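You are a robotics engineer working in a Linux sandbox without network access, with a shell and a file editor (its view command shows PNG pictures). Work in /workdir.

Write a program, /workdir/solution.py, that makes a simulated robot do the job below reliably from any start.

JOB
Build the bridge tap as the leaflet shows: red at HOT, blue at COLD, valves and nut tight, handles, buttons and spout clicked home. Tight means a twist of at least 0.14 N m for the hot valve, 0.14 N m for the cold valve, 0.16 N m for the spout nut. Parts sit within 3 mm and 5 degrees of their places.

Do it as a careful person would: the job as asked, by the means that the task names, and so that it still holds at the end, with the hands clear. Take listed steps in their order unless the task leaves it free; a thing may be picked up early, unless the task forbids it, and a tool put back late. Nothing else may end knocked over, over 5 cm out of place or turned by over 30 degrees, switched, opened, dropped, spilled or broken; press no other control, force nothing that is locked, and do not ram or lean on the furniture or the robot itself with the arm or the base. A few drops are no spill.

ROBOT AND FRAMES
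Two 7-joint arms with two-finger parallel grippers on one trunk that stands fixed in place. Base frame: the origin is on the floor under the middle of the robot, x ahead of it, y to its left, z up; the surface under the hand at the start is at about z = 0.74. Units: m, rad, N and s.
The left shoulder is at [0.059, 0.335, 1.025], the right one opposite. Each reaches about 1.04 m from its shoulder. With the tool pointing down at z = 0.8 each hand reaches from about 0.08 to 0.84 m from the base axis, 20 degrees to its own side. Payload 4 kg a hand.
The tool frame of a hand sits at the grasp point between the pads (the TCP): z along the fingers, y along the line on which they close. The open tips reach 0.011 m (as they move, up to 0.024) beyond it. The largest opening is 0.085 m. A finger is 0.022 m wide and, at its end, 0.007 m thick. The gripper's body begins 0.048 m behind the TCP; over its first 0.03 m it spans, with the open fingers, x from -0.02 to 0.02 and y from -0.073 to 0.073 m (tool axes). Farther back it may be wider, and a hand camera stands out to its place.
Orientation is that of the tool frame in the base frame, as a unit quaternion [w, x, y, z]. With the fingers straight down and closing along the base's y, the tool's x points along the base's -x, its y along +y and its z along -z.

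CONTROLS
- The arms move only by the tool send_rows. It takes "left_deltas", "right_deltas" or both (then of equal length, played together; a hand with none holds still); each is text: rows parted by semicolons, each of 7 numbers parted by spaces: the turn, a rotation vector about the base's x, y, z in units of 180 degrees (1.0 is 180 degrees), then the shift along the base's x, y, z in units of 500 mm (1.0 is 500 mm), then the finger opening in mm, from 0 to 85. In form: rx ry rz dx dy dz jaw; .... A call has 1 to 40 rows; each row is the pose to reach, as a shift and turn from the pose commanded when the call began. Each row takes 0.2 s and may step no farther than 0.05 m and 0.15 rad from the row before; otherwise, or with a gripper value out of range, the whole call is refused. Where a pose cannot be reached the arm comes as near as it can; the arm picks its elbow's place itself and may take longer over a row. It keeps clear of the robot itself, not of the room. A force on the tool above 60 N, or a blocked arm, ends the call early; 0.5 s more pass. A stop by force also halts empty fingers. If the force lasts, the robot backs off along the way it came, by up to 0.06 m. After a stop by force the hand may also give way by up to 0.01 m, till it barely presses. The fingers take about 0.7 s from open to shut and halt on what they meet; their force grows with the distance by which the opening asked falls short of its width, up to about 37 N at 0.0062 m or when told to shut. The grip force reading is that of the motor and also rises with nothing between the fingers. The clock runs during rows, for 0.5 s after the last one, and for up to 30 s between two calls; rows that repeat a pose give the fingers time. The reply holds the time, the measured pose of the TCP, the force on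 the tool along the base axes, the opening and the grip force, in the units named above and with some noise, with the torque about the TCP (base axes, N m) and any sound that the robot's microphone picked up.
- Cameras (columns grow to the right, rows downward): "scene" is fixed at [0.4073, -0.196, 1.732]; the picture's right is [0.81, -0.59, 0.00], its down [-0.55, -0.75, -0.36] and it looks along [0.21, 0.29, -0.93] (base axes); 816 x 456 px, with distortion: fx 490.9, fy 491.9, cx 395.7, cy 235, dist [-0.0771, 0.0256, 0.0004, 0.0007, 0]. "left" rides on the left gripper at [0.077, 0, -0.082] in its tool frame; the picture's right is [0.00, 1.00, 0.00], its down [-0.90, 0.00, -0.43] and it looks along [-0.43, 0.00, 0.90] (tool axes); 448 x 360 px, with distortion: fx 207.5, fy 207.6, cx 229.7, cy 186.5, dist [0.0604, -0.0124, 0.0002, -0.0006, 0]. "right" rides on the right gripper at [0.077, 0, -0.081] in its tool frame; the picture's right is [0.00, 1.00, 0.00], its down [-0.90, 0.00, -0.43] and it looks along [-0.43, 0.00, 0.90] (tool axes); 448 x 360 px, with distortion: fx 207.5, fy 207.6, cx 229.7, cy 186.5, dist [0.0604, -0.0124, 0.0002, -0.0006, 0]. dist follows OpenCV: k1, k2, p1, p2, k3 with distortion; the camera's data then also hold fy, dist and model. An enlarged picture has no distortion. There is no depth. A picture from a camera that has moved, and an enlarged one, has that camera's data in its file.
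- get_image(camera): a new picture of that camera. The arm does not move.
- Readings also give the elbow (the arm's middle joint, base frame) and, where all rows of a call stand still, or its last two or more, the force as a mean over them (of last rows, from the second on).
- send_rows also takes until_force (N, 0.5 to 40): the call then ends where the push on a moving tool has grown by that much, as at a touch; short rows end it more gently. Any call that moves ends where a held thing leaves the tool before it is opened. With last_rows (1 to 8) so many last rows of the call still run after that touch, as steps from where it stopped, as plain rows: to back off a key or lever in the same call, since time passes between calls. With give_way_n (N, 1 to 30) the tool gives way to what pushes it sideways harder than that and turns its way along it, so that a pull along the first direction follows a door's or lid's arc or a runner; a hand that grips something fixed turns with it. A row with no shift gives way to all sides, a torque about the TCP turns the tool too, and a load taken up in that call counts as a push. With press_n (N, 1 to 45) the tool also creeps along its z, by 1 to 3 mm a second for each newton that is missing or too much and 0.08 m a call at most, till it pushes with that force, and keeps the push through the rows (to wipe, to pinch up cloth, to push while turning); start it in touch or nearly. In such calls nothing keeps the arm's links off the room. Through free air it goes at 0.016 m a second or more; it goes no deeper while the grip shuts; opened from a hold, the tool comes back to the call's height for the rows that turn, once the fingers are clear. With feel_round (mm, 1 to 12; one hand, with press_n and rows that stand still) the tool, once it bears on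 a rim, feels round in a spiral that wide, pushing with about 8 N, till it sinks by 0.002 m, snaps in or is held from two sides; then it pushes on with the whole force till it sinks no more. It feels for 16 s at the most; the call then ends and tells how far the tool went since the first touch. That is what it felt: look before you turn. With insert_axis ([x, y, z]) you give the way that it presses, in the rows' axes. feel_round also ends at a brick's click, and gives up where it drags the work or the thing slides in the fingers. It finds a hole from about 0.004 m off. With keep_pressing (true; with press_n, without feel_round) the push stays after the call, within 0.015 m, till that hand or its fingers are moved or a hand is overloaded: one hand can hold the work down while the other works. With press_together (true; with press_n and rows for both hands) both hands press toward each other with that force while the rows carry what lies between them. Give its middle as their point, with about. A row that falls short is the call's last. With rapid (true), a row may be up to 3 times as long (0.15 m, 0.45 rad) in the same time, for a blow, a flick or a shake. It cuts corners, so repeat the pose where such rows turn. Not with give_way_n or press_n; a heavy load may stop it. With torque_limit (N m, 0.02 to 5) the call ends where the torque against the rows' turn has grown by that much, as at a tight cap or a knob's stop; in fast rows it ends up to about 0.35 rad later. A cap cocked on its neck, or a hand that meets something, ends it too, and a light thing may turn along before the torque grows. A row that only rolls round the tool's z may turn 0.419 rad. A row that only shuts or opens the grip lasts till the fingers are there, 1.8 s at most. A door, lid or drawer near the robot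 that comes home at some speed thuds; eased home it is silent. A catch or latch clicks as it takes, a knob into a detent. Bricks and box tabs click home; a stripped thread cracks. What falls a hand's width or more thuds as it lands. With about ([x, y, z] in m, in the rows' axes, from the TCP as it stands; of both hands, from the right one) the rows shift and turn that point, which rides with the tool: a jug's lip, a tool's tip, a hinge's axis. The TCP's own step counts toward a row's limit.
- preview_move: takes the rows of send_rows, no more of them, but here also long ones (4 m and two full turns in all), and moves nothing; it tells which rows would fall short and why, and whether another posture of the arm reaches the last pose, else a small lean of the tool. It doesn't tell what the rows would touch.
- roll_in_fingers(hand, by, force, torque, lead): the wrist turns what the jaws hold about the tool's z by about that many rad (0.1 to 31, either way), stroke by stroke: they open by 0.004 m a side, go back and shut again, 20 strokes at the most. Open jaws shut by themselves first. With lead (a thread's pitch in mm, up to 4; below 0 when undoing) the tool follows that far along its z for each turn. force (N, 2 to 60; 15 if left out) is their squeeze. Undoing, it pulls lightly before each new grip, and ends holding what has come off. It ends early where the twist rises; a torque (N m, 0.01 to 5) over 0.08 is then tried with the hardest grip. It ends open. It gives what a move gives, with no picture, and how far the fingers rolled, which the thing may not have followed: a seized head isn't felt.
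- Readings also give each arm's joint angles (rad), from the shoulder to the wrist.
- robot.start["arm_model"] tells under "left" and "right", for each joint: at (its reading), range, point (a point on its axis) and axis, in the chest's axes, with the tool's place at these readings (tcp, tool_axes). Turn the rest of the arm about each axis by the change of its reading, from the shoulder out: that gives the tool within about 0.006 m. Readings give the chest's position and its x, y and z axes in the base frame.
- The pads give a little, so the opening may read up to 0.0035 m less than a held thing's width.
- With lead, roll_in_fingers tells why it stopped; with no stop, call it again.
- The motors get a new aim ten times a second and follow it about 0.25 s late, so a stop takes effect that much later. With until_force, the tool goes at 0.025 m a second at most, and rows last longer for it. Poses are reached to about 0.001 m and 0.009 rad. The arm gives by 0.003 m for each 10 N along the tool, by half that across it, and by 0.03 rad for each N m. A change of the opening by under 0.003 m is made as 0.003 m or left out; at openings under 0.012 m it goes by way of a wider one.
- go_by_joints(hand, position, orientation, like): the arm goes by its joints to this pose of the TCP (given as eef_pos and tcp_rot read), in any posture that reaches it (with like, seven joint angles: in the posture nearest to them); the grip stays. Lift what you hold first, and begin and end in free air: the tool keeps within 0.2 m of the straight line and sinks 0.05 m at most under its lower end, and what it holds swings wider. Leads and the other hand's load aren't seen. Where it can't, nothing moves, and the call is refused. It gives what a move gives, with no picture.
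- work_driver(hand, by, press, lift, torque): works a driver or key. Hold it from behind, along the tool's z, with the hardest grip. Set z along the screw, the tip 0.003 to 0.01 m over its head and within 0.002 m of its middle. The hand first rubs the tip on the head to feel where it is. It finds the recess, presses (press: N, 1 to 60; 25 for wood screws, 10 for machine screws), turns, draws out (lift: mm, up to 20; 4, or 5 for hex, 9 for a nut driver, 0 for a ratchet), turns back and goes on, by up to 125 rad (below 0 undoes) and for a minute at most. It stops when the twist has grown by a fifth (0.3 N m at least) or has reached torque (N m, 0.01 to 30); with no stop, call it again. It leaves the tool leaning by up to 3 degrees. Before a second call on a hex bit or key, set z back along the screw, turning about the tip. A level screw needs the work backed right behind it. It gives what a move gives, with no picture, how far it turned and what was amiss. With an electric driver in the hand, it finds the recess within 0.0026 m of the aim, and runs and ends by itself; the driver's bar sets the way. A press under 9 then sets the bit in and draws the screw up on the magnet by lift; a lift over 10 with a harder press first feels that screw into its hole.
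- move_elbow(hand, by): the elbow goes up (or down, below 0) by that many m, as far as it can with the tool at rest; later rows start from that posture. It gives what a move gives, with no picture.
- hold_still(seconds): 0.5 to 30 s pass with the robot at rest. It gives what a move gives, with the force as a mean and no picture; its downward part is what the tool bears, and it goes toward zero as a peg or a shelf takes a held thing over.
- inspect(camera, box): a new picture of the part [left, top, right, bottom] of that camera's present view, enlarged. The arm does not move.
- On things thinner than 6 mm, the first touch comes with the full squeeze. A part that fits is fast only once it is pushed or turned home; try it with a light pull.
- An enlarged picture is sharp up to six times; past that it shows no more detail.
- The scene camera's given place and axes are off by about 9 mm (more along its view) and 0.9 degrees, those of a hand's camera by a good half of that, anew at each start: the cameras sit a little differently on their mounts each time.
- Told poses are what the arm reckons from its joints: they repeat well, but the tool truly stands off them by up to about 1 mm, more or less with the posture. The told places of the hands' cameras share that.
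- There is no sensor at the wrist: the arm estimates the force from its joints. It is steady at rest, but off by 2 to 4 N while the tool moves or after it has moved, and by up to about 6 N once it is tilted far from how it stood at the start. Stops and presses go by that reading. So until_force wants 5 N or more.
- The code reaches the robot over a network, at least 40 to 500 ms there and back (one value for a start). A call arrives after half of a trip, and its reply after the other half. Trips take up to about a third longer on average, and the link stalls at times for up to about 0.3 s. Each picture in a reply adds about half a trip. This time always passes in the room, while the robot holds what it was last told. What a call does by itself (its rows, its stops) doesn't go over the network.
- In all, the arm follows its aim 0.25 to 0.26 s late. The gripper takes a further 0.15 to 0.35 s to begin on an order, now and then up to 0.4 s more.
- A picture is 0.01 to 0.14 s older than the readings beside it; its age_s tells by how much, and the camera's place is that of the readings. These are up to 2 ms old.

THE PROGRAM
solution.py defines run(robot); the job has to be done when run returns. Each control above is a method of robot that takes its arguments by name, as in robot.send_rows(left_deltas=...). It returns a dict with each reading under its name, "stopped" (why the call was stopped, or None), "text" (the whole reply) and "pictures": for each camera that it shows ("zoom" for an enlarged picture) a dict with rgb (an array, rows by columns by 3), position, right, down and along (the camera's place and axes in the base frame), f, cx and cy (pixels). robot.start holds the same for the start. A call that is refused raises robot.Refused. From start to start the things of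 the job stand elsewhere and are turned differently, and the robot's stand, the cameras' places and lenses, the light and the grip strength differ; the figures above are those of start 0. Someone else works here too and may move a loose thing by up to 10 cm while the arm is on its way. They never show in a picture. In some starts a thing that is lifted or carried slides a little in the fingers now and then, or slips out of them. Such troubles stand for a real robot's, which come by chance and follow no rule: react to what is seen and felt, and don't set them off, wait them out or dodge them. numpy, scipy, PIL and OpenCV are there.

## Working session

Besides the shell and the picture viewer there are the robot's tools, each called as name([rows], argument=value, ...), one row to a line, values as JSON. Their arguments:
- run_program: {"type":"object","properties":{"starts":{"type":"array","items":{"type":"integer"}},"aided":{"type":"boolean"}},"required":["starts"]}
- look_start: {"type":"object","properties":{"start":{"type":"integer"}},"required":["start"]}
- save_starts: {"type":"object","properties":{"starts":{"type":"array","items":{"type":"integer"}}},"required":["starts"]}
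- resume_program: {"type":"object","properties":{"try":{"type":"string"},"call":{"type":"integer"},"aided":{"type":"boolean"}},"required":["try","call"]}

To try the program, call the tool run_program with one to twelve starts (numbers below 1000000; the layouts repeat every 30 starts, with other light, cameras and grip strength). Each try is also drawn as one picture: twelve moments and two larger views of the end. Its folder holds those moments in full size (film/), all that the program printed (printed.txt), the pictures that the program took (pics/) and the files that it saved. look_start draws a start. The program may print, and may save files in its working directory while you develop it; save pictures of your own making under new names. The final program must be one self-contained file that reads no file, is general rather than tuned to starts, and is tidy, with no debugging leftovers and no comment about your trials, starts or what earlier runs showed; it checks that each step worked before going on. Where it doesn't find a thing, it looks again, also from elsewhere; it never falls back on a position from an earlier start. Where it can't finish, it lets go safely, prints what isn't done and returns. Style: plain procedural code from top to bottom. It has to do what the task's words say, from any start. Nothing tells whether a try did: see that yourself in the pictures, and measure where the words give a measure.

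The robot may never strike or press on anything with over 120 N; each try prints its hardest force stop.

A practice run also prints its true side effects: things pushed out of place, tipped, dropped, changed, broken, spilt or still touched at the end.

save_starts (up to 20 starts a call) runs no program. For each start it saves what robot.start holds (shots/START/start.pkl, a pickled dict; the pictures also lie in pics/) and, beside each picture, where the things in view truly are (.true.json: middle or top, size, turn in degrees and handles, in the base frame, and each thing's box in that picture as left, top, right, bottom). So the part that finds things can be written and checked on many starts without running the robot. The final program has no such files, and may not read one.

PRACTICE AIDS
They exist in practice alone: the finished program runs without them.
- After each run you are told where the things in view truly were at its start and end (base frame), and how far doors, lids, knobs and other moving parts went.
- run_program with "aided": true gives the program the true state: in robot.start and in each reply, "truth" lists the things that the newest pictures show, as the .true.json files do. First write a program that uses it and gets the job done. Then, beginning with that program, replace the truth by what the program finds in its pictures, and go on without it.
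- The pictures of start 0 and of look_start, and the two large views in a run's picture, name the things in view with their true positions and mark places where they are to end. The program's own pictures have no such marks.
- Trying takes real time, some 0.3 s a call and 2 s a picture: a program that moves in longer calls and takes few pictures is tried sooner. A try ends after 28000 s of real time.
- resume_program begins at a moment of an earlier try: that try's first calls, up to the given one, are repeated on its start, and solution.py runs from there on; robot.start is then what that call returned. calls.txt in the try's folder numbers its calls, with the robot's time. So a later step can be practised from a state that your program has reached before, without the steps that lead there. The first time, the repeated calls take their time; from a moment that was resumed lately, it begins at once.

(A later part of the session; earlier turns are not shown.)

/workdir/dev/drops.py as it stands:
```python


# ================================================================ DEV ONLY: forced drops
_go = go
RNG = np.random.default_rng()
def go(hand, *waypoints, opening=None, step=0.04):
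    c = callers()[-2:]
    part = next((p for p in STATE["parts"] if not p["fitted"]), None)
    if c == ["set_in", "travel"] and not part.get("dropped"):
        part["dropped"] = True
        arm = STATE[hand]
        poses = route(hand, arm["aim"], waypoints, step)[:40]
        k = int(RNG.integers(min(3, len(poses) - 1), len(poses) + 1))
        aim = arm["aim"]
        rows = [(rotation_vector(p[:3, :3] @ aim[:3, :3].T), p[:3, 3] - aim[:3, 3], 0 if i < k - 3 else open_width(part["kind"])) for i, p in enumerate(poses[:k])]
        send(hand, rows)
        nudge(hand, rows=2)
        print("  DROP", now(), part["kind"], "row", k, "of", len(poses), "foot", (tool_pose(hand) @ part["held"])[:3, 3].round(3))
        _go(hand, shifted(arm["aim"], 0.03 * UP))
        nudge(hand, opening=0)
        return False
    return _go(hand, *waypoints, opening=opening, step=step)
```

View /workdir/pics/a.png

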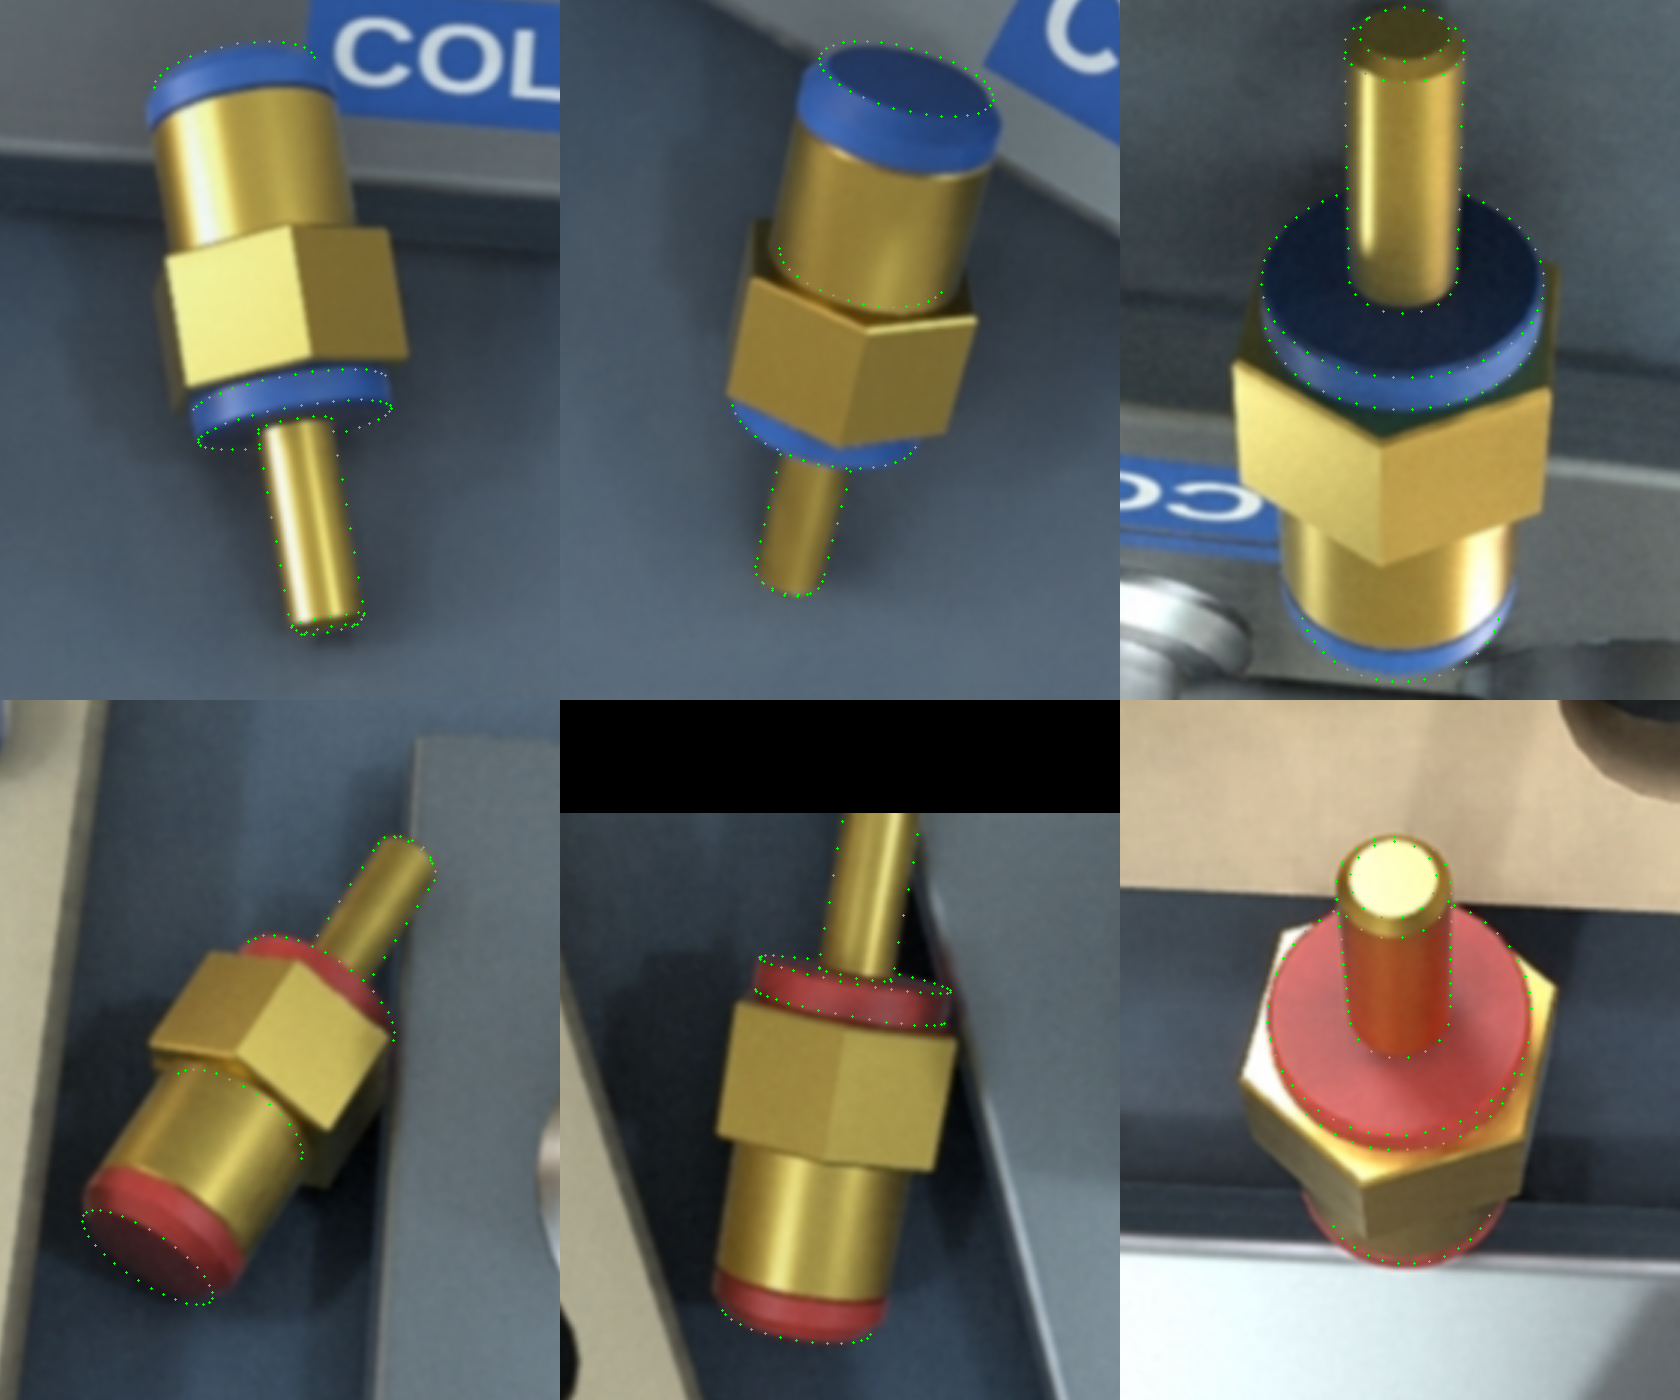

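```bash
cd /workdir; wc -l dev/p*.py dev/hooks.py dev/drops.py; cat dev/p0_head.py dev/p1_vision.py
```

```text
  156 dev/p0_head.py
  266 dev/p1_vision.py
  213 dev/p2_motion.py
   76 dev/p3_tap.py
  231 dev/p4_plan.py
  228 dev/p5_survey.py
  198 dev/p6_steps.py
   95 dev/p7_fast.py
   59 dev/p8_run.py
  124 dev/hooks.py
   22 dev/drops.py
 1668 total
"""Build the bridge tap as its leaflet shows."""

import itertools

import cv2
import numpy as np
from scipy.optimize import least_squares
from scipy.spatial.transform import Rotation

MM = 0.001
UP = np.array([0.0, 0.0, 1.0])
GRAIN = 0.25 * MM
SIGHT_STEPS = np.geomspace(0.9 * MM, 110 * MM, 28)


# ---------------------------------------------------------------- poses

def first(items):
    return items[0]


def unit(v):
    return v / np.maximum(np.linalg.norm(v, axis=-1, keepdims=True), 1e-12)


def turn(vector):
    return Rotation.from_rotvec(vector).as_matrix()


def rotation_vector(matrix):
    return Rotation.from_matrix(matrix).as_rotvec()


def orthonormal(matrix):
    u, _, v = np.linalg.svd(matrix)
    return u @ v


def frame(position=(0, 0, 0), axes=np.eye(3)):
    pose = np.eye(4)
    pose[:3, :3], pose[:3, 3] = axes, position
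    return pose


def place(pose, points):
    return np.asarray(points) @ pose[:3, :3].T + pose[:3, 3]


def local(pose, points):
    return (np.asarray(points) - pose[:3, 3]) @ pose[:3, :3]


def shifted(pose, shift):
    return frame(pose[:3, 3] + shift, pose[:3, :3])


def turned(pose, vector, about):
    rotation = turn(vector)
    return frame(about + rotation @ (pose[:3, 3] - about), rotation @ pose[:3, :3])


def swing(a, b):
    """The smallest turn that takes direction a to direction b."""
    cross = np.cross(a, b)
    return unit(cross) * np.arctan2(np.linalg.norm(cross), np.dot(a, b))


def bearing(v):
    return float(np.arctan2(v[1], v[0]))


def wrap(angle, period=2 * np.pi):
    return (angle + period / 2) % period - period / 2


# ---------------------------------------------------------------- the parts' shapes

def lathe(section, at=(0, 0, 0), axis=UP, rims=True, walls=True):
    """A solid of revolution from its section [(radius, height), ...] in mm, listed anticlockwise."""
    section = np.array(section, float) * MM
    mask = np.zeros(np.ceil(section.max(0) / GRAIN).astype(int)[::-1] + 4, np.uint8)
    cv2.fillPoly(mask, [(section / GRAIN + [0.01, 1.01]).astype(np.int32)], 1)
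    mask = cv2.erode(mask, np.ones((3, 3), np.uint8)) > 0
    return {"frame": frame(np.array(at) * MM, turn(swing(UP, unit(np.array(axis, float))))), "mask": mask,
            "rims": [p for p in section if p[0] > 0 and rims], "section": section,
            "walls": [(p, q) for p, q in zip(section, section[1:]) if q[1] > p[1] and p[0] > 0 and walls]}


def rod(radius, start, end, **kind):
    length = np.linalg.norm(np.subtract(end, start))
    return lathe([(0, 0), (radius, 0), (radius, length), (0, length)], start, np.subtract(end, start), **kind)


def moved(shape, pose):
    return [dict(solid, frame=pose @ solid["frame"]) for solid in shape]


def middle_of(shape):
    """The point of a shape that its best edges lie around: the top of its first solid."""
    return place(shape[0]["frame"], [0, 0, shape[0]["section"][:, 1].max()])


def fingertip(opening):
    """How far the fingertips reach beyond the TCP."""
    return float(np.interp(opening, [0, 0.012, 0.023, 0.042, 0.06, 0.085], [0.0233, 0.0242, 0.0241, 0.0224, 0.019, 0.011]))


def finger_boxes(opening):
    """The pads and links of both fingers as boxes in the tool's axes."""
    inner, tip = opening / 2, fingertip(opening)
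    boxes = [np.array([[-0.0115, inner, tip - 0.04], [0.0115, inner + 0.008, tip]]),
             np.array([[-0.009, inner + 0.007, tip - 0.04], [0.009, inner + 0.016, tip - 0.008]]),
             np.array([[-0.02, inner + 0.002, tip - 0.075], [0.02, inner + 0.03, tip - 0.037]])]
    return boxes + [np.sort(box * [1, -1, 1], axis=0) for box in boxes]


def circle(radius, height, count):
    angles = np.linspace(0, 2 * np.pi, count, endpoint=False)
    return np.c_[radius * np.cos(angles), radius * np.sin(angles), np.full(count, height)]


def skin(shape, spacing=6 * MM):
    """Points spread over a shape's surface."""
    return np.vstack([place(solid["frame"], circle(r, h, int(1 + 2 * np.pi * r / spacing)))
                      for solid in shape for p, q in zip(solid["section"], np.roll(solid["section"], -1, 0))
                      for r, h in np.linspace(p, q, int(1 + np.linalg.norm(q - p) / spacing), endpoint=False)])


ARCH = [(55 - 55 * np.cos(a), 0, 89 + 55 * np.sin(a)) for a in np.linspace(0, np.pi, 13)]
SPOKE = [(0, 0), (3.4, 0), (5.4, 4), (3.9, 18), (0, 18)]
# The first two solids of each shape are round about its upright axis, and show even when it is in its holder.
SHAPES = {
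    "valve": [lathe([(0, 34.8), (10.4, 34.8), (10.4, 38), (0, 38)]),
              lathe([(0, 38), (4, 38), (4, 59), (3, 60), (0, 60)]),
              lathe([(0, 0), (8.2, 0), (9.7, 2), (9.7, 4), (9.5, 4), (9.5, 20), (0, 20)]),
              rod(13, (0, 0, 20), (0, 0, 34.8), rims=False, walls=False)],
    "shroud": [lathe([(4.5, 0), (20.5, 0), (20.5, 18.8), (15, 24), (4.5, 24)])],
    "ring": [lathe([(16.4, 0), (21, 0), (21, 8), (16.4, 8), (15.3, 6.9), (15.3, 1.1)])],
    "nut": [lathe([(16.3, 0), (20.5, 0), (20.5, 16), (10.95, 16), (9.45, 14.5), (9.45, 12.2), (16.3, 12.2)])],
    "handle": [lathe([(5.35, 18.2), (12, 18.2), (12, 26), (6.35, 26), (5.35, 25)]),
               lathe([(4.3, 0), (12, 0), (12, 18.2), (4.3, 18.2)])]
              + [lathe(SPOKE, (29 * x, 29 * y, 11.7), (-x, -y, 0)) for x, y in ((1, 0), (0, 1), (-1, 0), (0, -1))],
    "button": [lathe([(0, 0), (4.8, 0), (4.8, 6), (11, 6), (11, 14), (9, 16), (0, 16)])],
    "spout": [lathe([(0, 30), (12.5, 30), (12.5, 33.6), (9, 35.2), (0, 35.2)]),
              rod(9, (0, 0, 35.2), ARCH[0], rims=False),
              rod(8.3, (0, 0, 0), (0, 0, 30)),
              rod(10.6, (110, 0, 70), (110, 0, 89))]
             + [rod(9, a, b, rims=False) for a, b in zip(ARCH, ARCH[1:])],
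    "column": [lathe([(9.6, 37), (21, 37), (21, 62), (11.7, 62), (9.6, 60.8)])],
    "boss": [lathe([(8.7, 66), (15, 66), (15, 83), (10.4, 83), (8.7, 82)]),
             rod(21, (0, 0, 60), (0, 0, 66))],
}
SKINS = {kind: skin(shape) for kind, shape in SHAPES.items()}
CENTRES = {kind: (points.min(0) + points.max(0)) / 2 for kind, points in SKINS.items()}
SIZES = {kind: np.linalg.norm(points - CENTRES[kind], axis=1).max() for kind, points in SKINS.items()}

# ---------------------------------------------------------------- seeing

LEVEL = [0.01, 0.01, 1e-5, 1e-5, 1e-5, 0.1]
FREE = [0.005, 0.005, 0.005, 0.05, 0.05, 0.1]
LOOSE = [0.01, 0.01, 0.01, 0.2, 0.2, 0.2]
GOOD_FIT = 0.5
SURE_FIT = 0.72
HOP = np.array([0.002, 0.002, 0.002, 0.035, 0.035, 0.035])


def camera_pose(picture):
    return frame(picture["position"], orthonormal(np.array([picture[k] for k in ("right", "down", "along")], float).T))


def make_view(picture, told, mount, fingers):
    """An enlarged picture with its camera's told pose, the mount's error, and the tool's pose and opening."""
    rgb = cv2.GaussianBlur(picture["rgb"].astype(np.float32), (0, 0), 0.8)
    view = {"told": told, "f": picture["f"], "middle": np.array([picture["cx"], picture["cy"]]),
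            "rgb": rgb, "image": np.sqrt(rgb + 8), "fingers": fingers}
    remount(view, mount)
    return view


def shrunk(view, scale):
    """A coarser copy of a view."""
    image = cv2.resize(view["image"], None, fx=scale, fy=scale, interpolation=cv2.INTER_AREA)
    return {"camera": view["camera"], "f": view["f"] * scale, "middle": (view["middle"] + 0.5) * scale - 0.5,
            "image": image, "fingers": view["fingers"]}


def remount(view, mount):
    view["camera"] = view["told"] @ frame(mount[:3], turn(mount[3:]))


def project(view, points):
    q = local(view["camera"], points)
    return q[..., :2] / np.maximum(q[..., 2:], 1e-3) * view["f"] + view["middle"]


def on_plane(view, pixel, z):
    ray = view["camera"][:3, :3] @ np.append((np.asarray(pixel) - view["middle"]) / view["f"], 1)
    return view["camera"][:3, 3] + ray * (z - view["camera"][2, 3]) / min(ray[2], -0.05)


def in_picture(view, uv, margin=3):
    rows, columns = view["image"].shape[:2]
    return np.all((uv > margin) & (uv < [columns - 1 - margin, rows - 1 - margin]), axis=-1)


def sample(image, uv):
    uv = uv.astype(np.float32)
    return cv2.remap(image, uv[..., 0], uv[..., 1], cv2.INTER_LINEAR, borderMode=cv2.BORDER_REPLICATE)


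def redness(view, points):
    """The usual colour at some points: above zero where they are red, below it where they are blue."""
    rgb = sample(view["rgb"], project(view, points)[None])[0]
    return float(np.median((rgb[:, 0] - rgb[:, 2]) / (rgb.sum(1) + 1)))


def edge_maps(view):
    """For each of twelve directions, how well an edge runs across it near each pixel."""
    if "edges" not in view:
        gx = cv2.Sobel(view["image"], cv2.CV_32F, 1, 0, scale=1 / 8)
        gy = cv2.Sobel(view["image"], cv2.CV_32F, 0, 1, scale=1 / 8)
        a, b, power = (gx * gx - gy * gy).sum(-1), 2 * (gx * gy).sum(-1), (gx * gx + gy * gy).sum(-1)
        strength = power / (power + 0.02)
        maps = []
        for angle in np.arange(12) * np.pi / 12:
            match = np.clip((a * np.cos(2 * angle) + b * np.sin(2 * angle)) / (power + 1e-6), 0, 1)
            maps.append(cv2.GaussianBlur((strength * match ** 3).astype(np.float32), (0, 0), 0.8))
        view["edges"] = np.array(maps) - 0.5 * np.mean(maps, axis=0)
    return view["edges"]


def solid_lines(solid, eye, spacing):
    """Points and tangents along the rims and limbs of one solid, seen from eye in its own axes."""
    points, tangents = [], []
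    for r, h in solid["rims"]:
        rim = circle(r, h, max(12, int(2 * np.pi * r / spacing)))
        along = rim[:, [1, 0, 2]] * [-1 / r, 1 / r, 0]
        seen_length = np.cumsum(np.sqrt(1 - (along * unit(eye - rim)).sum(1) ** 2))
        kept = np.diff(np.round(seen_length), prepend=0) > 0
        points.append(rim[kept])
        tangents.append(along[kept])
    for (r0, h0), (r1, h1) in solid["walls"]:
        cosine = (r0 + (r1 - r0) * (eye[2] - h0) / (h1 - h0)) / max(np.hypot(eye[0], eye[1]), 1e-6)
        if abs(cosine) < 1:
            for a in np.arctan2(eye[1], eye[0]) + np.array([1, -1]) * np.arccos(cosine):
                ends = np.array([[r * np.cos(a), r * np.sin(a), h] for r, h in ((r0, h0), (r1, h1))])
                n = round(np.linalg.norm(np.cross(ends[1] - ends[0], unit(eye - ends[0]))) / spacing)
                points.append(ends[0] + ((np.arange(n) + 0.5) / max(n, 1))[:, None] * (ends[1] - ends[0]))
                tangents.append(np.tile(unit(ends[1] - ends[0]), (n, 1)))
    return points, tangents


def within(solid, points):
    q = local(solid["frame"], points)
    r = (np.hypot(q[..., 0], q[..., 1]) / GRAIN).astype(int)
    h = np.floor(q[..., 2] / GRAIN).astype(int) + 1
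    rows, columns = solid["mask"].shape
    return solid["mask"][np.clip(h, 0, rows - 1), np.minimum(r, columns - 1)]


def outline(view, shape, pose, others=(), pixels=4):
    """The visible edge points of a shape and their tangents, in the shape's own axes."""
    eye = local(pose, view["camera"][:3, 3])
    spacing = pixels * np.linalg.norm(eye) / view["f"]
    points, tangents = [], []
    for solid in shape:
        for p, t in zip(*solid_lines(solid, local(solid["frame"], eye), spacing)):
            points.append(place(solid["frame"], p))
            tangents.append(t @ solid["frame"][:3, :3].T)
    points, tangents = np.vstack(points), np.vstack(tangents)
    rays = points[:, None] + unit(eye - points)[:, None] * SIGHT_STEPS[:, None]
    hidden = behind_fingers(view, place(pose, points))
    for other, other_pose in [(shape, pose), *others]:
        seen_from_other = local(other_pose, place(pose, rays))
        for solid in other:
            hidden |= within(solid, seen_from_other).any(1)
    return points[~hidden], tangents[~hidden]


def behind_fingers(view, points):
    tool, opening = view["fingers"]
    eye, q = local(tool, view["camera"][:3, 3]), local(tool, points)
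    hidden = np.zeros(len(q), bool)
    for low, high in finger_boxes(opening):
        a, b = (low - eye) / (q - eye + 1e-9), (high - eye) / (q - eye + 1e-9)
        enter = np.minimum(a, b).max(1)
        hidden |= (enter < np.maximum(a, b).min(1)) & (enter < 1)
    return hidden


def image_normals(view, pose, points, tangents):
    uv = project(view, place(pose, points))
    along = unit(project(view, place(pose, points + 1e-4 * tangents)) - uv)
    return uv, along, along[:, ::-1] * [1, -1]


def shift_scores(view, shape, pose, others, reach):
    """How well an outline lies on the edges of a view, for every shift of up to reach pixels."""
    uv, _, across = image_normals(view, pose, *outline(view, shape, pose, others))
    channels = np.round(np.arctan2(across[:, 1], across[:, 0]) * 12 / np.pi).astype(int) % 12
    maps, size = edge_maps(view), 2 * reach + 1
    total = np.zeros((size, size), np.float32)
    rows, columns = maps[0].shape
    for k, (u, v) in zip(channels, np.round(uv).astype(int) - reach):
        u0, v0, u1, v1 = max(u, 0), max(v, 0), min(u + size, columns), min(v + size, rows)
        if u1 > u0 and v1 > v0:
            total[v0 - v:v1 - v, u0 - u:u1 - u] += maps[k][v0:v1, u0:u1]
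    return total / max(len(uv), 40)


def search(view, shape, pose, reach, others=(), level=True):
    """The best score and pose among the shifts of a pose by up to reach pixels."""
    score = shift_scores(view, shape, pose, others, reach)
    v, u = np.unravel_index(score.argmax(), score.shape)
    middle = place(pose, middle_of(shape))
    pixel = project(view, middle) + [u - reach, v - reach]
    if level:
        spot = on_plane(view, pixel, middle[2])
    else:
        depth = local(view["camera"], middle)[2]
        spot = place(view["camera"], np.append((pixel - view["middle"]) / view["f"], 1) * depth)
    return float(score[v, u]), shifted(pose, spot - middle)


def search_together(views, shape, pose, shifts, pixels):
    """The best score and pose among a table of shifts, which move the outline in each view by its table of pixels."""
    reach = int(np.abs(pixels).max()) + 2
    score = sum(sample(shift_scores(view, shape, pose, (), reach), uv + reach) for view, uv in zip(views, pixels))
    return float(score.max()), shifted(pose, shifts.reshape(-1, 3)[score.argmax()])


def best_of(view, shape, poses, reach, **options):
    """The best score and pose among the shifts of several poses by up to reach metres."""
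    depth = local(view["camera"], place(poses[0], middle_of(shape)))[2]
    pixels = min(int(2 + reach * view["f"] / max(depth, 0.05)), 200)
    return max((search(view, shape, pose, pixels, **options) for pose in poses), key=first)


def scan(view, shape, rests, cell=90):
    """For each cell of a view, the best score and pose of a shape that lies there in one of the rest poses."""
    rows, columns = view["image"].shape[:2]
    found = []
    for pixel in np.mgrid[cell // 2:columns:cell, cell // 2:rows:cell].reshape(2, -1).T:
        middles = [place(rest, middle_of(shape)) for rest in rests]
        poses = [shifted(rest, on_plane(view, pixel, middle[2]) - middle) for rest, middle in zip(rests, middles)]
        found.append(max((search(view, shape, pose, cell // 2) for pose in poses), key=first))
    return sorted(found, key=first, reverse=True)


def nearest_edges(view, uv, along, across, reach):
    """For each pixel, the offset along its normal to the likeliest edge, and whether there is one."""
    s = np.arange(-reach - 1, reach + 1.01, 0.5)
    line = uv[:, None] + s[:, None] * across[:, None]
    profile = sum(sample(view["image"], line + k * along[:, None]) for k in (-1.5, 0, 1.5)) / 3
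    slope = np.linalg.norm(profile[:, 2:] - profile[:, :-2], axis=-1)
    before, at, after, s = slope[:, :-2], slope[:, 1:-1], slope[:, 2:], s[2:-2]
    merit = (at >= after) * (at > before) * np.minimum(at, 0.6) * np.exp(-0.5 * (s / (0.6 * reach)) ** 2)
    pick = np.arange(len(uv)), merit.argmax(1)
    a, b, c = before[pick], at[pick], after[pick]
    return s[pick[1]] + 0.25 * (a - c) / np.minimum(a - 2 * b + c, -1e-6), (merit[pick] > 0) & (b > 0.12)


def edge_equations(view, shape, pose, others, reach):
    """How the edges near an outline ask its pose to change; also the share of it that lies on them, and where."""
    points, tangents = outline(view, shape, pose, others)
    uv, along, across = image_normals(view, pose, points, tangents)
    seen = in_picture(view, uv)
    if seen.sum() < 40:
        return np.zeros((6, 6)), np.zeros(6), 0.0, None
    points, uv, along, across = points[seen], uv[seen], along[seen], across[seen]
    offset, found = nearest_edges(view, uv, along, across, reach)
    world = place(pose, points)
    slope = np.stack([((project(view, world + 1e-5 * d) - uv) * across).sum(1) / 1e-5 for d in np.eye(3)], 1)
    jacobian = np.c_[slope, np.cross(world - place(pose, middle_of(shape)), slope)]
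    weighted = jacobian.T * found / (1 + (offset / (0.3 * reach)) ** 2) * 40 / len(uv)
    good = found & (np.abs(offset) < 0.9)
    match = view, points[good], (uv + offset[:, None] * across)[good], across[good]
    return weighted @ jacobian, weighted @ offset, float(good.mean()), match


def fit(views, shape, pose, spread, others=(), prior=None):
    """Refine a pose on the edges in some views; spread says how far it may shift and turn from the prior.

    Gives the share of the outline that lies on edges, the pose, and the edges matched in each view.
    """
    prior = pose if prior is None else prior
    centre, stiffness = middle_of(shape), np.diag(np.power(spread, -2.0))
    for reach in (6, 4, 3, 2, 2):
        left, right, shares, matches = zip(*(edge_equations(view, shape, pose, others, reach) for view in views))
        middle = place(pose, centre)
        drift = np.r_[place(prior, centre) - middle, rotation_vector(prior[:3, :3] @ pose[:3, :3].T)]
        step = np.linalg.solve(stiffness + sum(left), stiffness @ drift + sum(right))
        pose = shifted(turned(pose, step[3:], middle), step[:3])
    return float(np.mean(shares)), pose, list(matches)


def fit_hard(views, shape, pose, spread, others=(), prior=None):
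    """Fit; where that is poor, also by way of coarser copies of the views, and from poses round the best so far."""
    prior = pose if prior is None else prior
    best = fit(views, shape, pose, spread, others, prior)[:2]
    if best[0] < SURE_FIT:
        for scale in (0.25, 0.5):
            pose = fit([shrunk(view, scale) for view in views], shape, pose, spread, others, prior)[1]
        best = max(best, fit(views, shape, pose, spread, others, prior)[:2], key=first)
    for hop in np.vstack([np.diag(HOP), -np.diag(HOP)] * 2):
        if 0.25 < best[0] < SURE_FIT:
            pose = shifted(turned(best[1], hop[3:], place(best[1], middle_of(shape))), hop[:3])
            best = max(best, fit(views, shape, pose, spread, others, prior)[:2], key=first)
    return best


def measure(views, shape, poses, reach, others=(), effort=fit_hard):
    """The quality and pose of a thing that lies about as in one of the poses, as high and as tilted unless plainly not."""
    pose = best_of(views[-1], shape, poses, reach, others=others)[1]
    level = fit(views, shape, pose, LEVEL, others)[:2]
    free = (effort if level[0] < SURE_FIT else fit)(views, shape, pose, FREE, others)[:2]
    return free if free[0] > level[0] + 0.12 else level


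def spun(pose, angles):
    """A pose, turned about its own axis by each of the angles."""
    return [pose @ frame(axes=turn(angle * UP)) for angle in angles]
```

```bash
cd /workdir; cat dev/p2_motion.py dev/p3_tap.py
```

```text
# ---------------------------------------------------------------- moving and looking

HANDS = ("left", "right")
UPPER_ARM, FOREARM, WRIST = 0.42, 0.314, 0.3095
FULL_STRETCH = 0.722
GIVE = 0.7 * MM
EASY_POSTURE = [-0.3, 0.5, -0.6, 1.4, 0.3, 1.4, -0.3]
STILL = np.zeros(3)
STATE = {}


def act(control, **arguments):
    reply = getattr(STATE["robot"], control)(**arguments)
    STATE["readings"].update(reply)
    STATE["clicked"] |= any(sound in str(reply.get("heard")) for sound in ("snap", "click"))
    return reply


def reading(hand, name):
    return np.array(STATE["readings"][f"{hand}_{name}"])


def tool_pose(hand):
    return frame(reading(hand, "eef_pos"), Rotation.from_quat(np.roll(reading(hand, "tcp_rot"), -1)).as_matrix())


def describe_hand(start, hand):
    """What the program keeps about an arm: its shoulder, its camera, and the pose and opening last asked of it."""
    model, picture = start["arm_model"][hand], start["pictures"][hand]
    chest = frame(start["chest position"], np.array(start["chest axes"]).T)
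    tool = frame(start[hand + "_eef_pos"], orthonormal(chest[:3, :3] @ np.array(model["tool_axes"]).T))
    return {"shoulder": place(chest, model["point"][1]), "told mount": np.linalg.inv(tool) @ camera_pose(picture),
            "mount": np.zeros(6), "lens": picture, "aim": tool, "opening": 0.085}


def pointing(azimuth, lean=0.0):
    """Tool axes: fingers down, camera toward the azimuth, tips leaning that way about the closing line."""
    return turn([0, 0, azimuth]) @ turn([0, -lean, 0]) @ np.diag([1.0, -1.0, -1.0])


def heading(pose):
    return bearing(pose[:3, 1]) + np.pi / 2


def outward(hand, point):
    return bearing(point - STATE[hand]["shoulder"])


def twist(hand, pose):
    """How far the wrist is turned from the middle of its range."""
    return wrap(heading(pose) - outward(hand, pose[:3, 3]))


def backed(pose, distance):
    return shifted(pose, -distance * pose[:3, 2])


def stretch(hand, pose):
    return np.linalg.norm(place(pose, [0, 0, -WRIST]) - STATE[hand]["shoulder"])


def wrist_bend(hand, pose):
    """The angle between the tool and the forearm, with the elbow up."""
    arm, span = place(pose, [0, 0, -WRIST]) - STATE[hand]["shoulder"], stretch(hand, pose)
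    droop = np.arccos(np.clip((span ** 2 + FOREARM ** 2 - UPPER_ARM ** 2) / (2 * span * FOREARM), -1, 1))
    return np.arccos(np.clip(turn(droop * unit(np.cross(UP, arm))) @ unit(arm) @ pose[:3, 2], -1, 1))


def within_reach(hand, pose):
    """The pose, drawn toward the shoulder as far as the arm's length asks."""
    arm = place(pose, [0, 0, -WRIST]) - STATE[hand]["shoulder"]
    span = np.sqrt(max(FULL_STRETCH ** 2 - arm[2] ** 2, 0.01))
    return shifted(pose, -unit(arm * [1, 1, 0]) * max(0, np.hypot(*arm[:2]) - span))


def nearest_hand(point):
    return min(HANDS, key=lambda hand: np.linalg.norm(point - STATE[hand]["shoulder"]) - 0.02 * (hand == STATE["busy"]))


def send(hand, rows, **options):
    """Send rows of (turn, shift, opening), each counted from the hand's aim, and keep track of that aim."""
    arm = STATE[hand]
    text = "; ".join(" ".join(f"{v:.6f}" for v in (*np.divide(spin, np.pi), *np.divide(shift, 0.5), opening / MM))
                     for spin, shift, opening in rows)
    reply = act("send_rows", **{hand + "_deltas": text}, **options)
    spin, shift, arm["opening"] = rows[-1]
    if "press_n" in options:
        arm["aim"] = shifted(tool_pose(hand), -GIVE * max(reading(hand, "force")[2], 0) * UP)
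    elif reply["stopped"]:
        arm["aim"] = tool_pose(hand)
    else:
        arm["aim"] = frame(arm["aim"][:3, 3] + shift, turn(spin) @ arm["aim"][:3, :3])
    return reply


def nudge(hand, shift=STILL, spin=STILL, rows=1, opening=None, **options):
    opening = STATE[hand]["opening"] if opening is None else opening
    return send(hand, [(spin * k / rows, shift * k / rows, opening) for k in range(1, rows + 1)], **options)


def route(hand, start, waypoints, step):
    """Poses a row apart through the waypoints, turning the way that keeps the wrist off its limits."""
    poses = []
    for end in waypoints:
        spin = twist(hand, end) - twist(hand, start) + wrap(outward(hand, end[:3, 3]) - outward(hand, start[:3, 3]))
        tip = rotation_vector(turn(-spin * UP) @ end[:3, :3] @ start[:3, :3].T)
        shift = end[:3, 3] - start[:3, 3]
        count = int(np.ceil(max(np.linalg.norm(shift) / step, np.linalg.norm(spin * UP + tip) / 0.14) - 1e-6))
        poses += [frame(start[:3, 3] + t * shift, turn(t * spin * UP) @ turn(t * tip) @ start[:3, :3])
                  for t in np.arange(1, count + 1) / max(count, 1)]
        start = end
    return poses + [start]


def go(hand, *waypoints, opening=None, step=0.04):
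    """Move through the waypoints in free air; tells whether the arm got there without being stopped."""
    arm = STATE[hand]
    opening = arm["opening"] if opening is None else opening
    poses = route(hand, arm["aim"], waypoints, step)
    for begin in range(0, len(poses), 21):
        aim = arm["aim"]
        rows = [(rotation_vector(p[:3, :3] @ aim[:3, :3].T), p[:3, 3] - aim[:3, 3], opening) for p in poses[begin:begin + 21]]
        if send(hand, rows)["stopped"]:
            return False
    # Each landing scatters a little about the aim, so only a large miss is taken at its word.
    shift, spin = miss(hand, arm["aim"])
    trust = 1 if np.linalg.norm(shift) > 1.8 * MM or np.linalg.norm(spin) > 0.015 else 0.35
    arm["aim"] = frame(arm["aim"][:3, 3] + trust * shift, turn(trust * spin) @ arm["aim"][:3, :3])
    return True


def miss(hand, pose):
    """The shift and turn by which the tool stands off a pose."""
    now = tool_pose(hand)
    return now[:3, 3] - pose[:3, 3], rotation_vector(now[:3, :3] @ pose[:3, :3].T)


def go_exactly(hand, *waypoints, within=MM, **options):
    """Move slowly through the waypoints, and once or twice more to the last where the tool lands off it."""
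    for _ in range(3):
        if not go(hand, *waypoints, step=0.02, **options):
            return False
        waypoints = waypoints[-1:]
        error = np.linalg.norm(miss(hand, waypoints[0])[0])
        if error < within:
            break
    return error < 3 * MM


def press(hand, force, rows=5):
    """Push straight down with a force until the hand sinks no more or something clicks in."""
    for _ in range(5):
        before = reading(hand, "eef_pos")[2]
        reply = nudge(hand, rows=rows, press_n=force, insert_axis=[0, 0, -1])
        resting = before - reading(hand, "eef_pos")[2] < 0.4 * MM or reading(hand, "force")[2] > 0.8 * force
        if resting or reply["stopped"] or STATE["clicked"]:
            return
        rows = 5


def unload(hand):
    """Take back the push that a press has left in the arm."""
    depth = miss(hand, STATE[hand]["aim"])[0][2]
    if depth > MM:
        nudge(hand, depth * UP, rows=2)


def look(hand, point, radius):
    """An enlarged view of what lies within a radius of a point."""
    lens, told_mount = STATE[hand]["lens"], STATE[hand]["told mount"]
    q = local(tool_pose(hand) @ told_mount, point)
    ray, size = q[:2] / q[2], np.array(lens["rgb"].shape[1::-1])
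    middle = [lens["cx"], lens["cy"]] + lens["f"] * ray * (1 + lens["dist"][0] * min(ray @ ray, 2))
    half = size * np.clip(lens["f"] * radius / q[2] / size[1], 1 / 12, 1 / 2)
    middle = np.clip(middle, half, size - half)
    box = [int(round(v)) for v in (*(middle - half), *(middle + half))]
    picture = act("inspect", camera=hand, box=box)["pictures"]["zoom"]
    tool = frame(reading(hand, "eef_pos"), camera_pose(picture)[:3, :3] @ told_mount[:3, :3].T)
    return make_view(picture, tool @ told_mount, STATE[hand]["mount"], (tool, float(reading(hand, "grip_width"))))


def viewpoint(hand, point, distance, aside=0.0, lean=0.0, above=0.2):
    """A tool pose from which the camera sees a point at a distance, a little above its picture's middle."""
    axes, mount = pointing(outward(hand, point) + aside, lean), STATE[hand]["told mount"]
    return within_reach(hand, frame(point - axes @ place(mount, distance * unit(np.array([0, -above, 1]))), axes))


def rest_pose(hand):
    return frame(STATE[hand]["shoulder"] * [1, 1.25, 1] + [0.42, 0, -0.02], pointing(0, 0.3))


def unwind(hand):
    """Bring an arm to its rest by its joints, in the posture that leaves them the most room."""
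    pose = rest_pose(hand)
    quaternion = np.roll(Rotation.from_matrix(pose[:3, :3]).as_quat(), 1)
    try:
        act("go_by_joints", hand=hand, position=pose[:3, 3].tolist(), orientation=quaternion.tolist(), like=EASY_POSTURE)
        STATE[hand]["aim"] = tool_pose(hand)
    except STATE["robot"].Refused:
        go(hand, pose)


def park(hand):
    if np.linalg.norm(miss(hand, rest_pose(hand))[0]) > 0.03:
        travel(hand, rest_pose(hand), step=0.048)


def use(hand):
    """Make room for one hand."""
    STATE["busy"] = hand
    park(HANDS[hand == "left"])


# ---------------------------------------------------------------- the tap's body and the cameras' mounts

# The tap's axes: the origin lies under the boss, y runs along the bridge, and x points away from the labels.
SPAN = 75 * MM
BOSS_TOP = (0, 0, 83 * MM)
TABLE = 0.74
BODY = SHAPES["boss"] + moved(SHAPES["column"], frame((0, SPAN, 0))) + moved(SHAPES["column"], frame((0, -SPAN, 0)))
BODY_SKIN = np.vstack([skin(BODY + [rod(10.5, (0, -54, 48), (0, 54, 48)), rod(21, (0, 0, 36), (0, 0, 60)),
                                    rod(25, (0, 75, 12), (0, 75, 16)), rod(25, (0, -75, 12), (0, -75, 16))]),
                       np.mgrid[-65:66:10, -120:121:10, 12:13].reshape(3, -1).T * MM])
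LABEL = np.mgrid[-57:-38:3, -18:19:3, 12:13].reshape(3, -1).T * MM


def adjust(matches, mount, tap, height_spread):
    """The camera mount and body pose that best explain the edges matched in several views."""
    def body(x):
        return frame(tap[:3, 3] + x[6:9], turn(x[9] * UP) @ tap[:3, :3])

    def misfit(x):
        errors = [x[:3] / 0.007, x[3:6] / 0.008, [x[8] / height_spread]]
        for view, points, uv, across in matches:
            remount(view, x[:6])
            errors.append(((project(view, place(body(x), points)) - uv) * across).sum(1) * 3 / np.sqrt(len(uv)))
        return np.concatenate(errors)

    x = least_squares(misfit, np.r_[mount, np.zeros(4)], x_scale=MM).x
    return x[:6], body(x)


def measure_body(hand):
    """Look at the bare body from around; gives the matched edges, the camera's mount and the body's pose."""
    tap, mount, views = STATE["tap"], STATE[hand]["mount"], []
    top = place(tap, BOSS_TOP)
    sense = np.sign(twist(hand, tool_pose(hand))) or 1
    for aside, lean, distance, above in ((1.5, 0, 0.21, 0.3), (0.7, 0.2, 0.28, 0.1), (-0.1, 0.6, 0.21, 0.1),
                                         (-1.5, 0, 0.21, 0.3), (-0.4, 0.05, 0.2, 0.2)):
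        go(hand, viewpoint(hand, top, distance, sense * aside, lean, above))
        views.append(look(hand, top, 0.09))
    for reach, heights in ((0.035, np.arange(-0.024, 0.025, 0.004)), (0.004, [0]), (0.002, [0])):
        matches = []
        for view in views:
            remount(view, mount)
            pose = best_of(view, BODY, [shifted(tap, height * UP) for height in heights], reach)[1]
            quality, _, match = fit([view], BODY, pose, FREE)
            matches += match if quality > 0.4 else []
        if len(matches) < 4:
            return None
        mount, tap = adjust(matches, mount, tap, 0.05)
    return matches, mount, tap


def calibrate():
    """Find how both hand cameras really sit, with the body as the gauge."""
    results = {}
    for hand in sorted(HANDS, key=lambda hand: hand != STATE["busy"]):
        use(hand)
        results[hand] = measure_body(hand)
        if not results[hand]:
            return False
        _, STATE[hand]["mount"], STATE["tap"] = results[hand]
    height = np.mean([tap[2, 3] for _, _, tap in results.values()])
    for hand, (matches, mount, tap) in results.items():
        STATE[hand]["mount"], STATE["tap"] = adjust(matches, mount, shifted(tap, (height - tap[2, 3]) * UP), 1e-5)
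    return True


def read_labels(view, pose):
    """Turn the tap's axes to its labels and note which column is HOT; tells whether the labels show."""
    colours = {(angle, y): redness(view, place(spun(pose, [angle])[0], LABEL + [0, y, 0]))
               for angle in (0, np.pi) for y in (SPAN, -SPAN)}
    angle, y = max(colours, key=colours.get)
    STATE["tap"] = spun(pose, [angle])[0]
    STATE["sites"] = {"red": (0, y, 0), "blue": (0, -y, 0), None: (0, 0, 0)}
    return colours[angle, y] > 0.12 and colours[angle, -y] < -0.1
```

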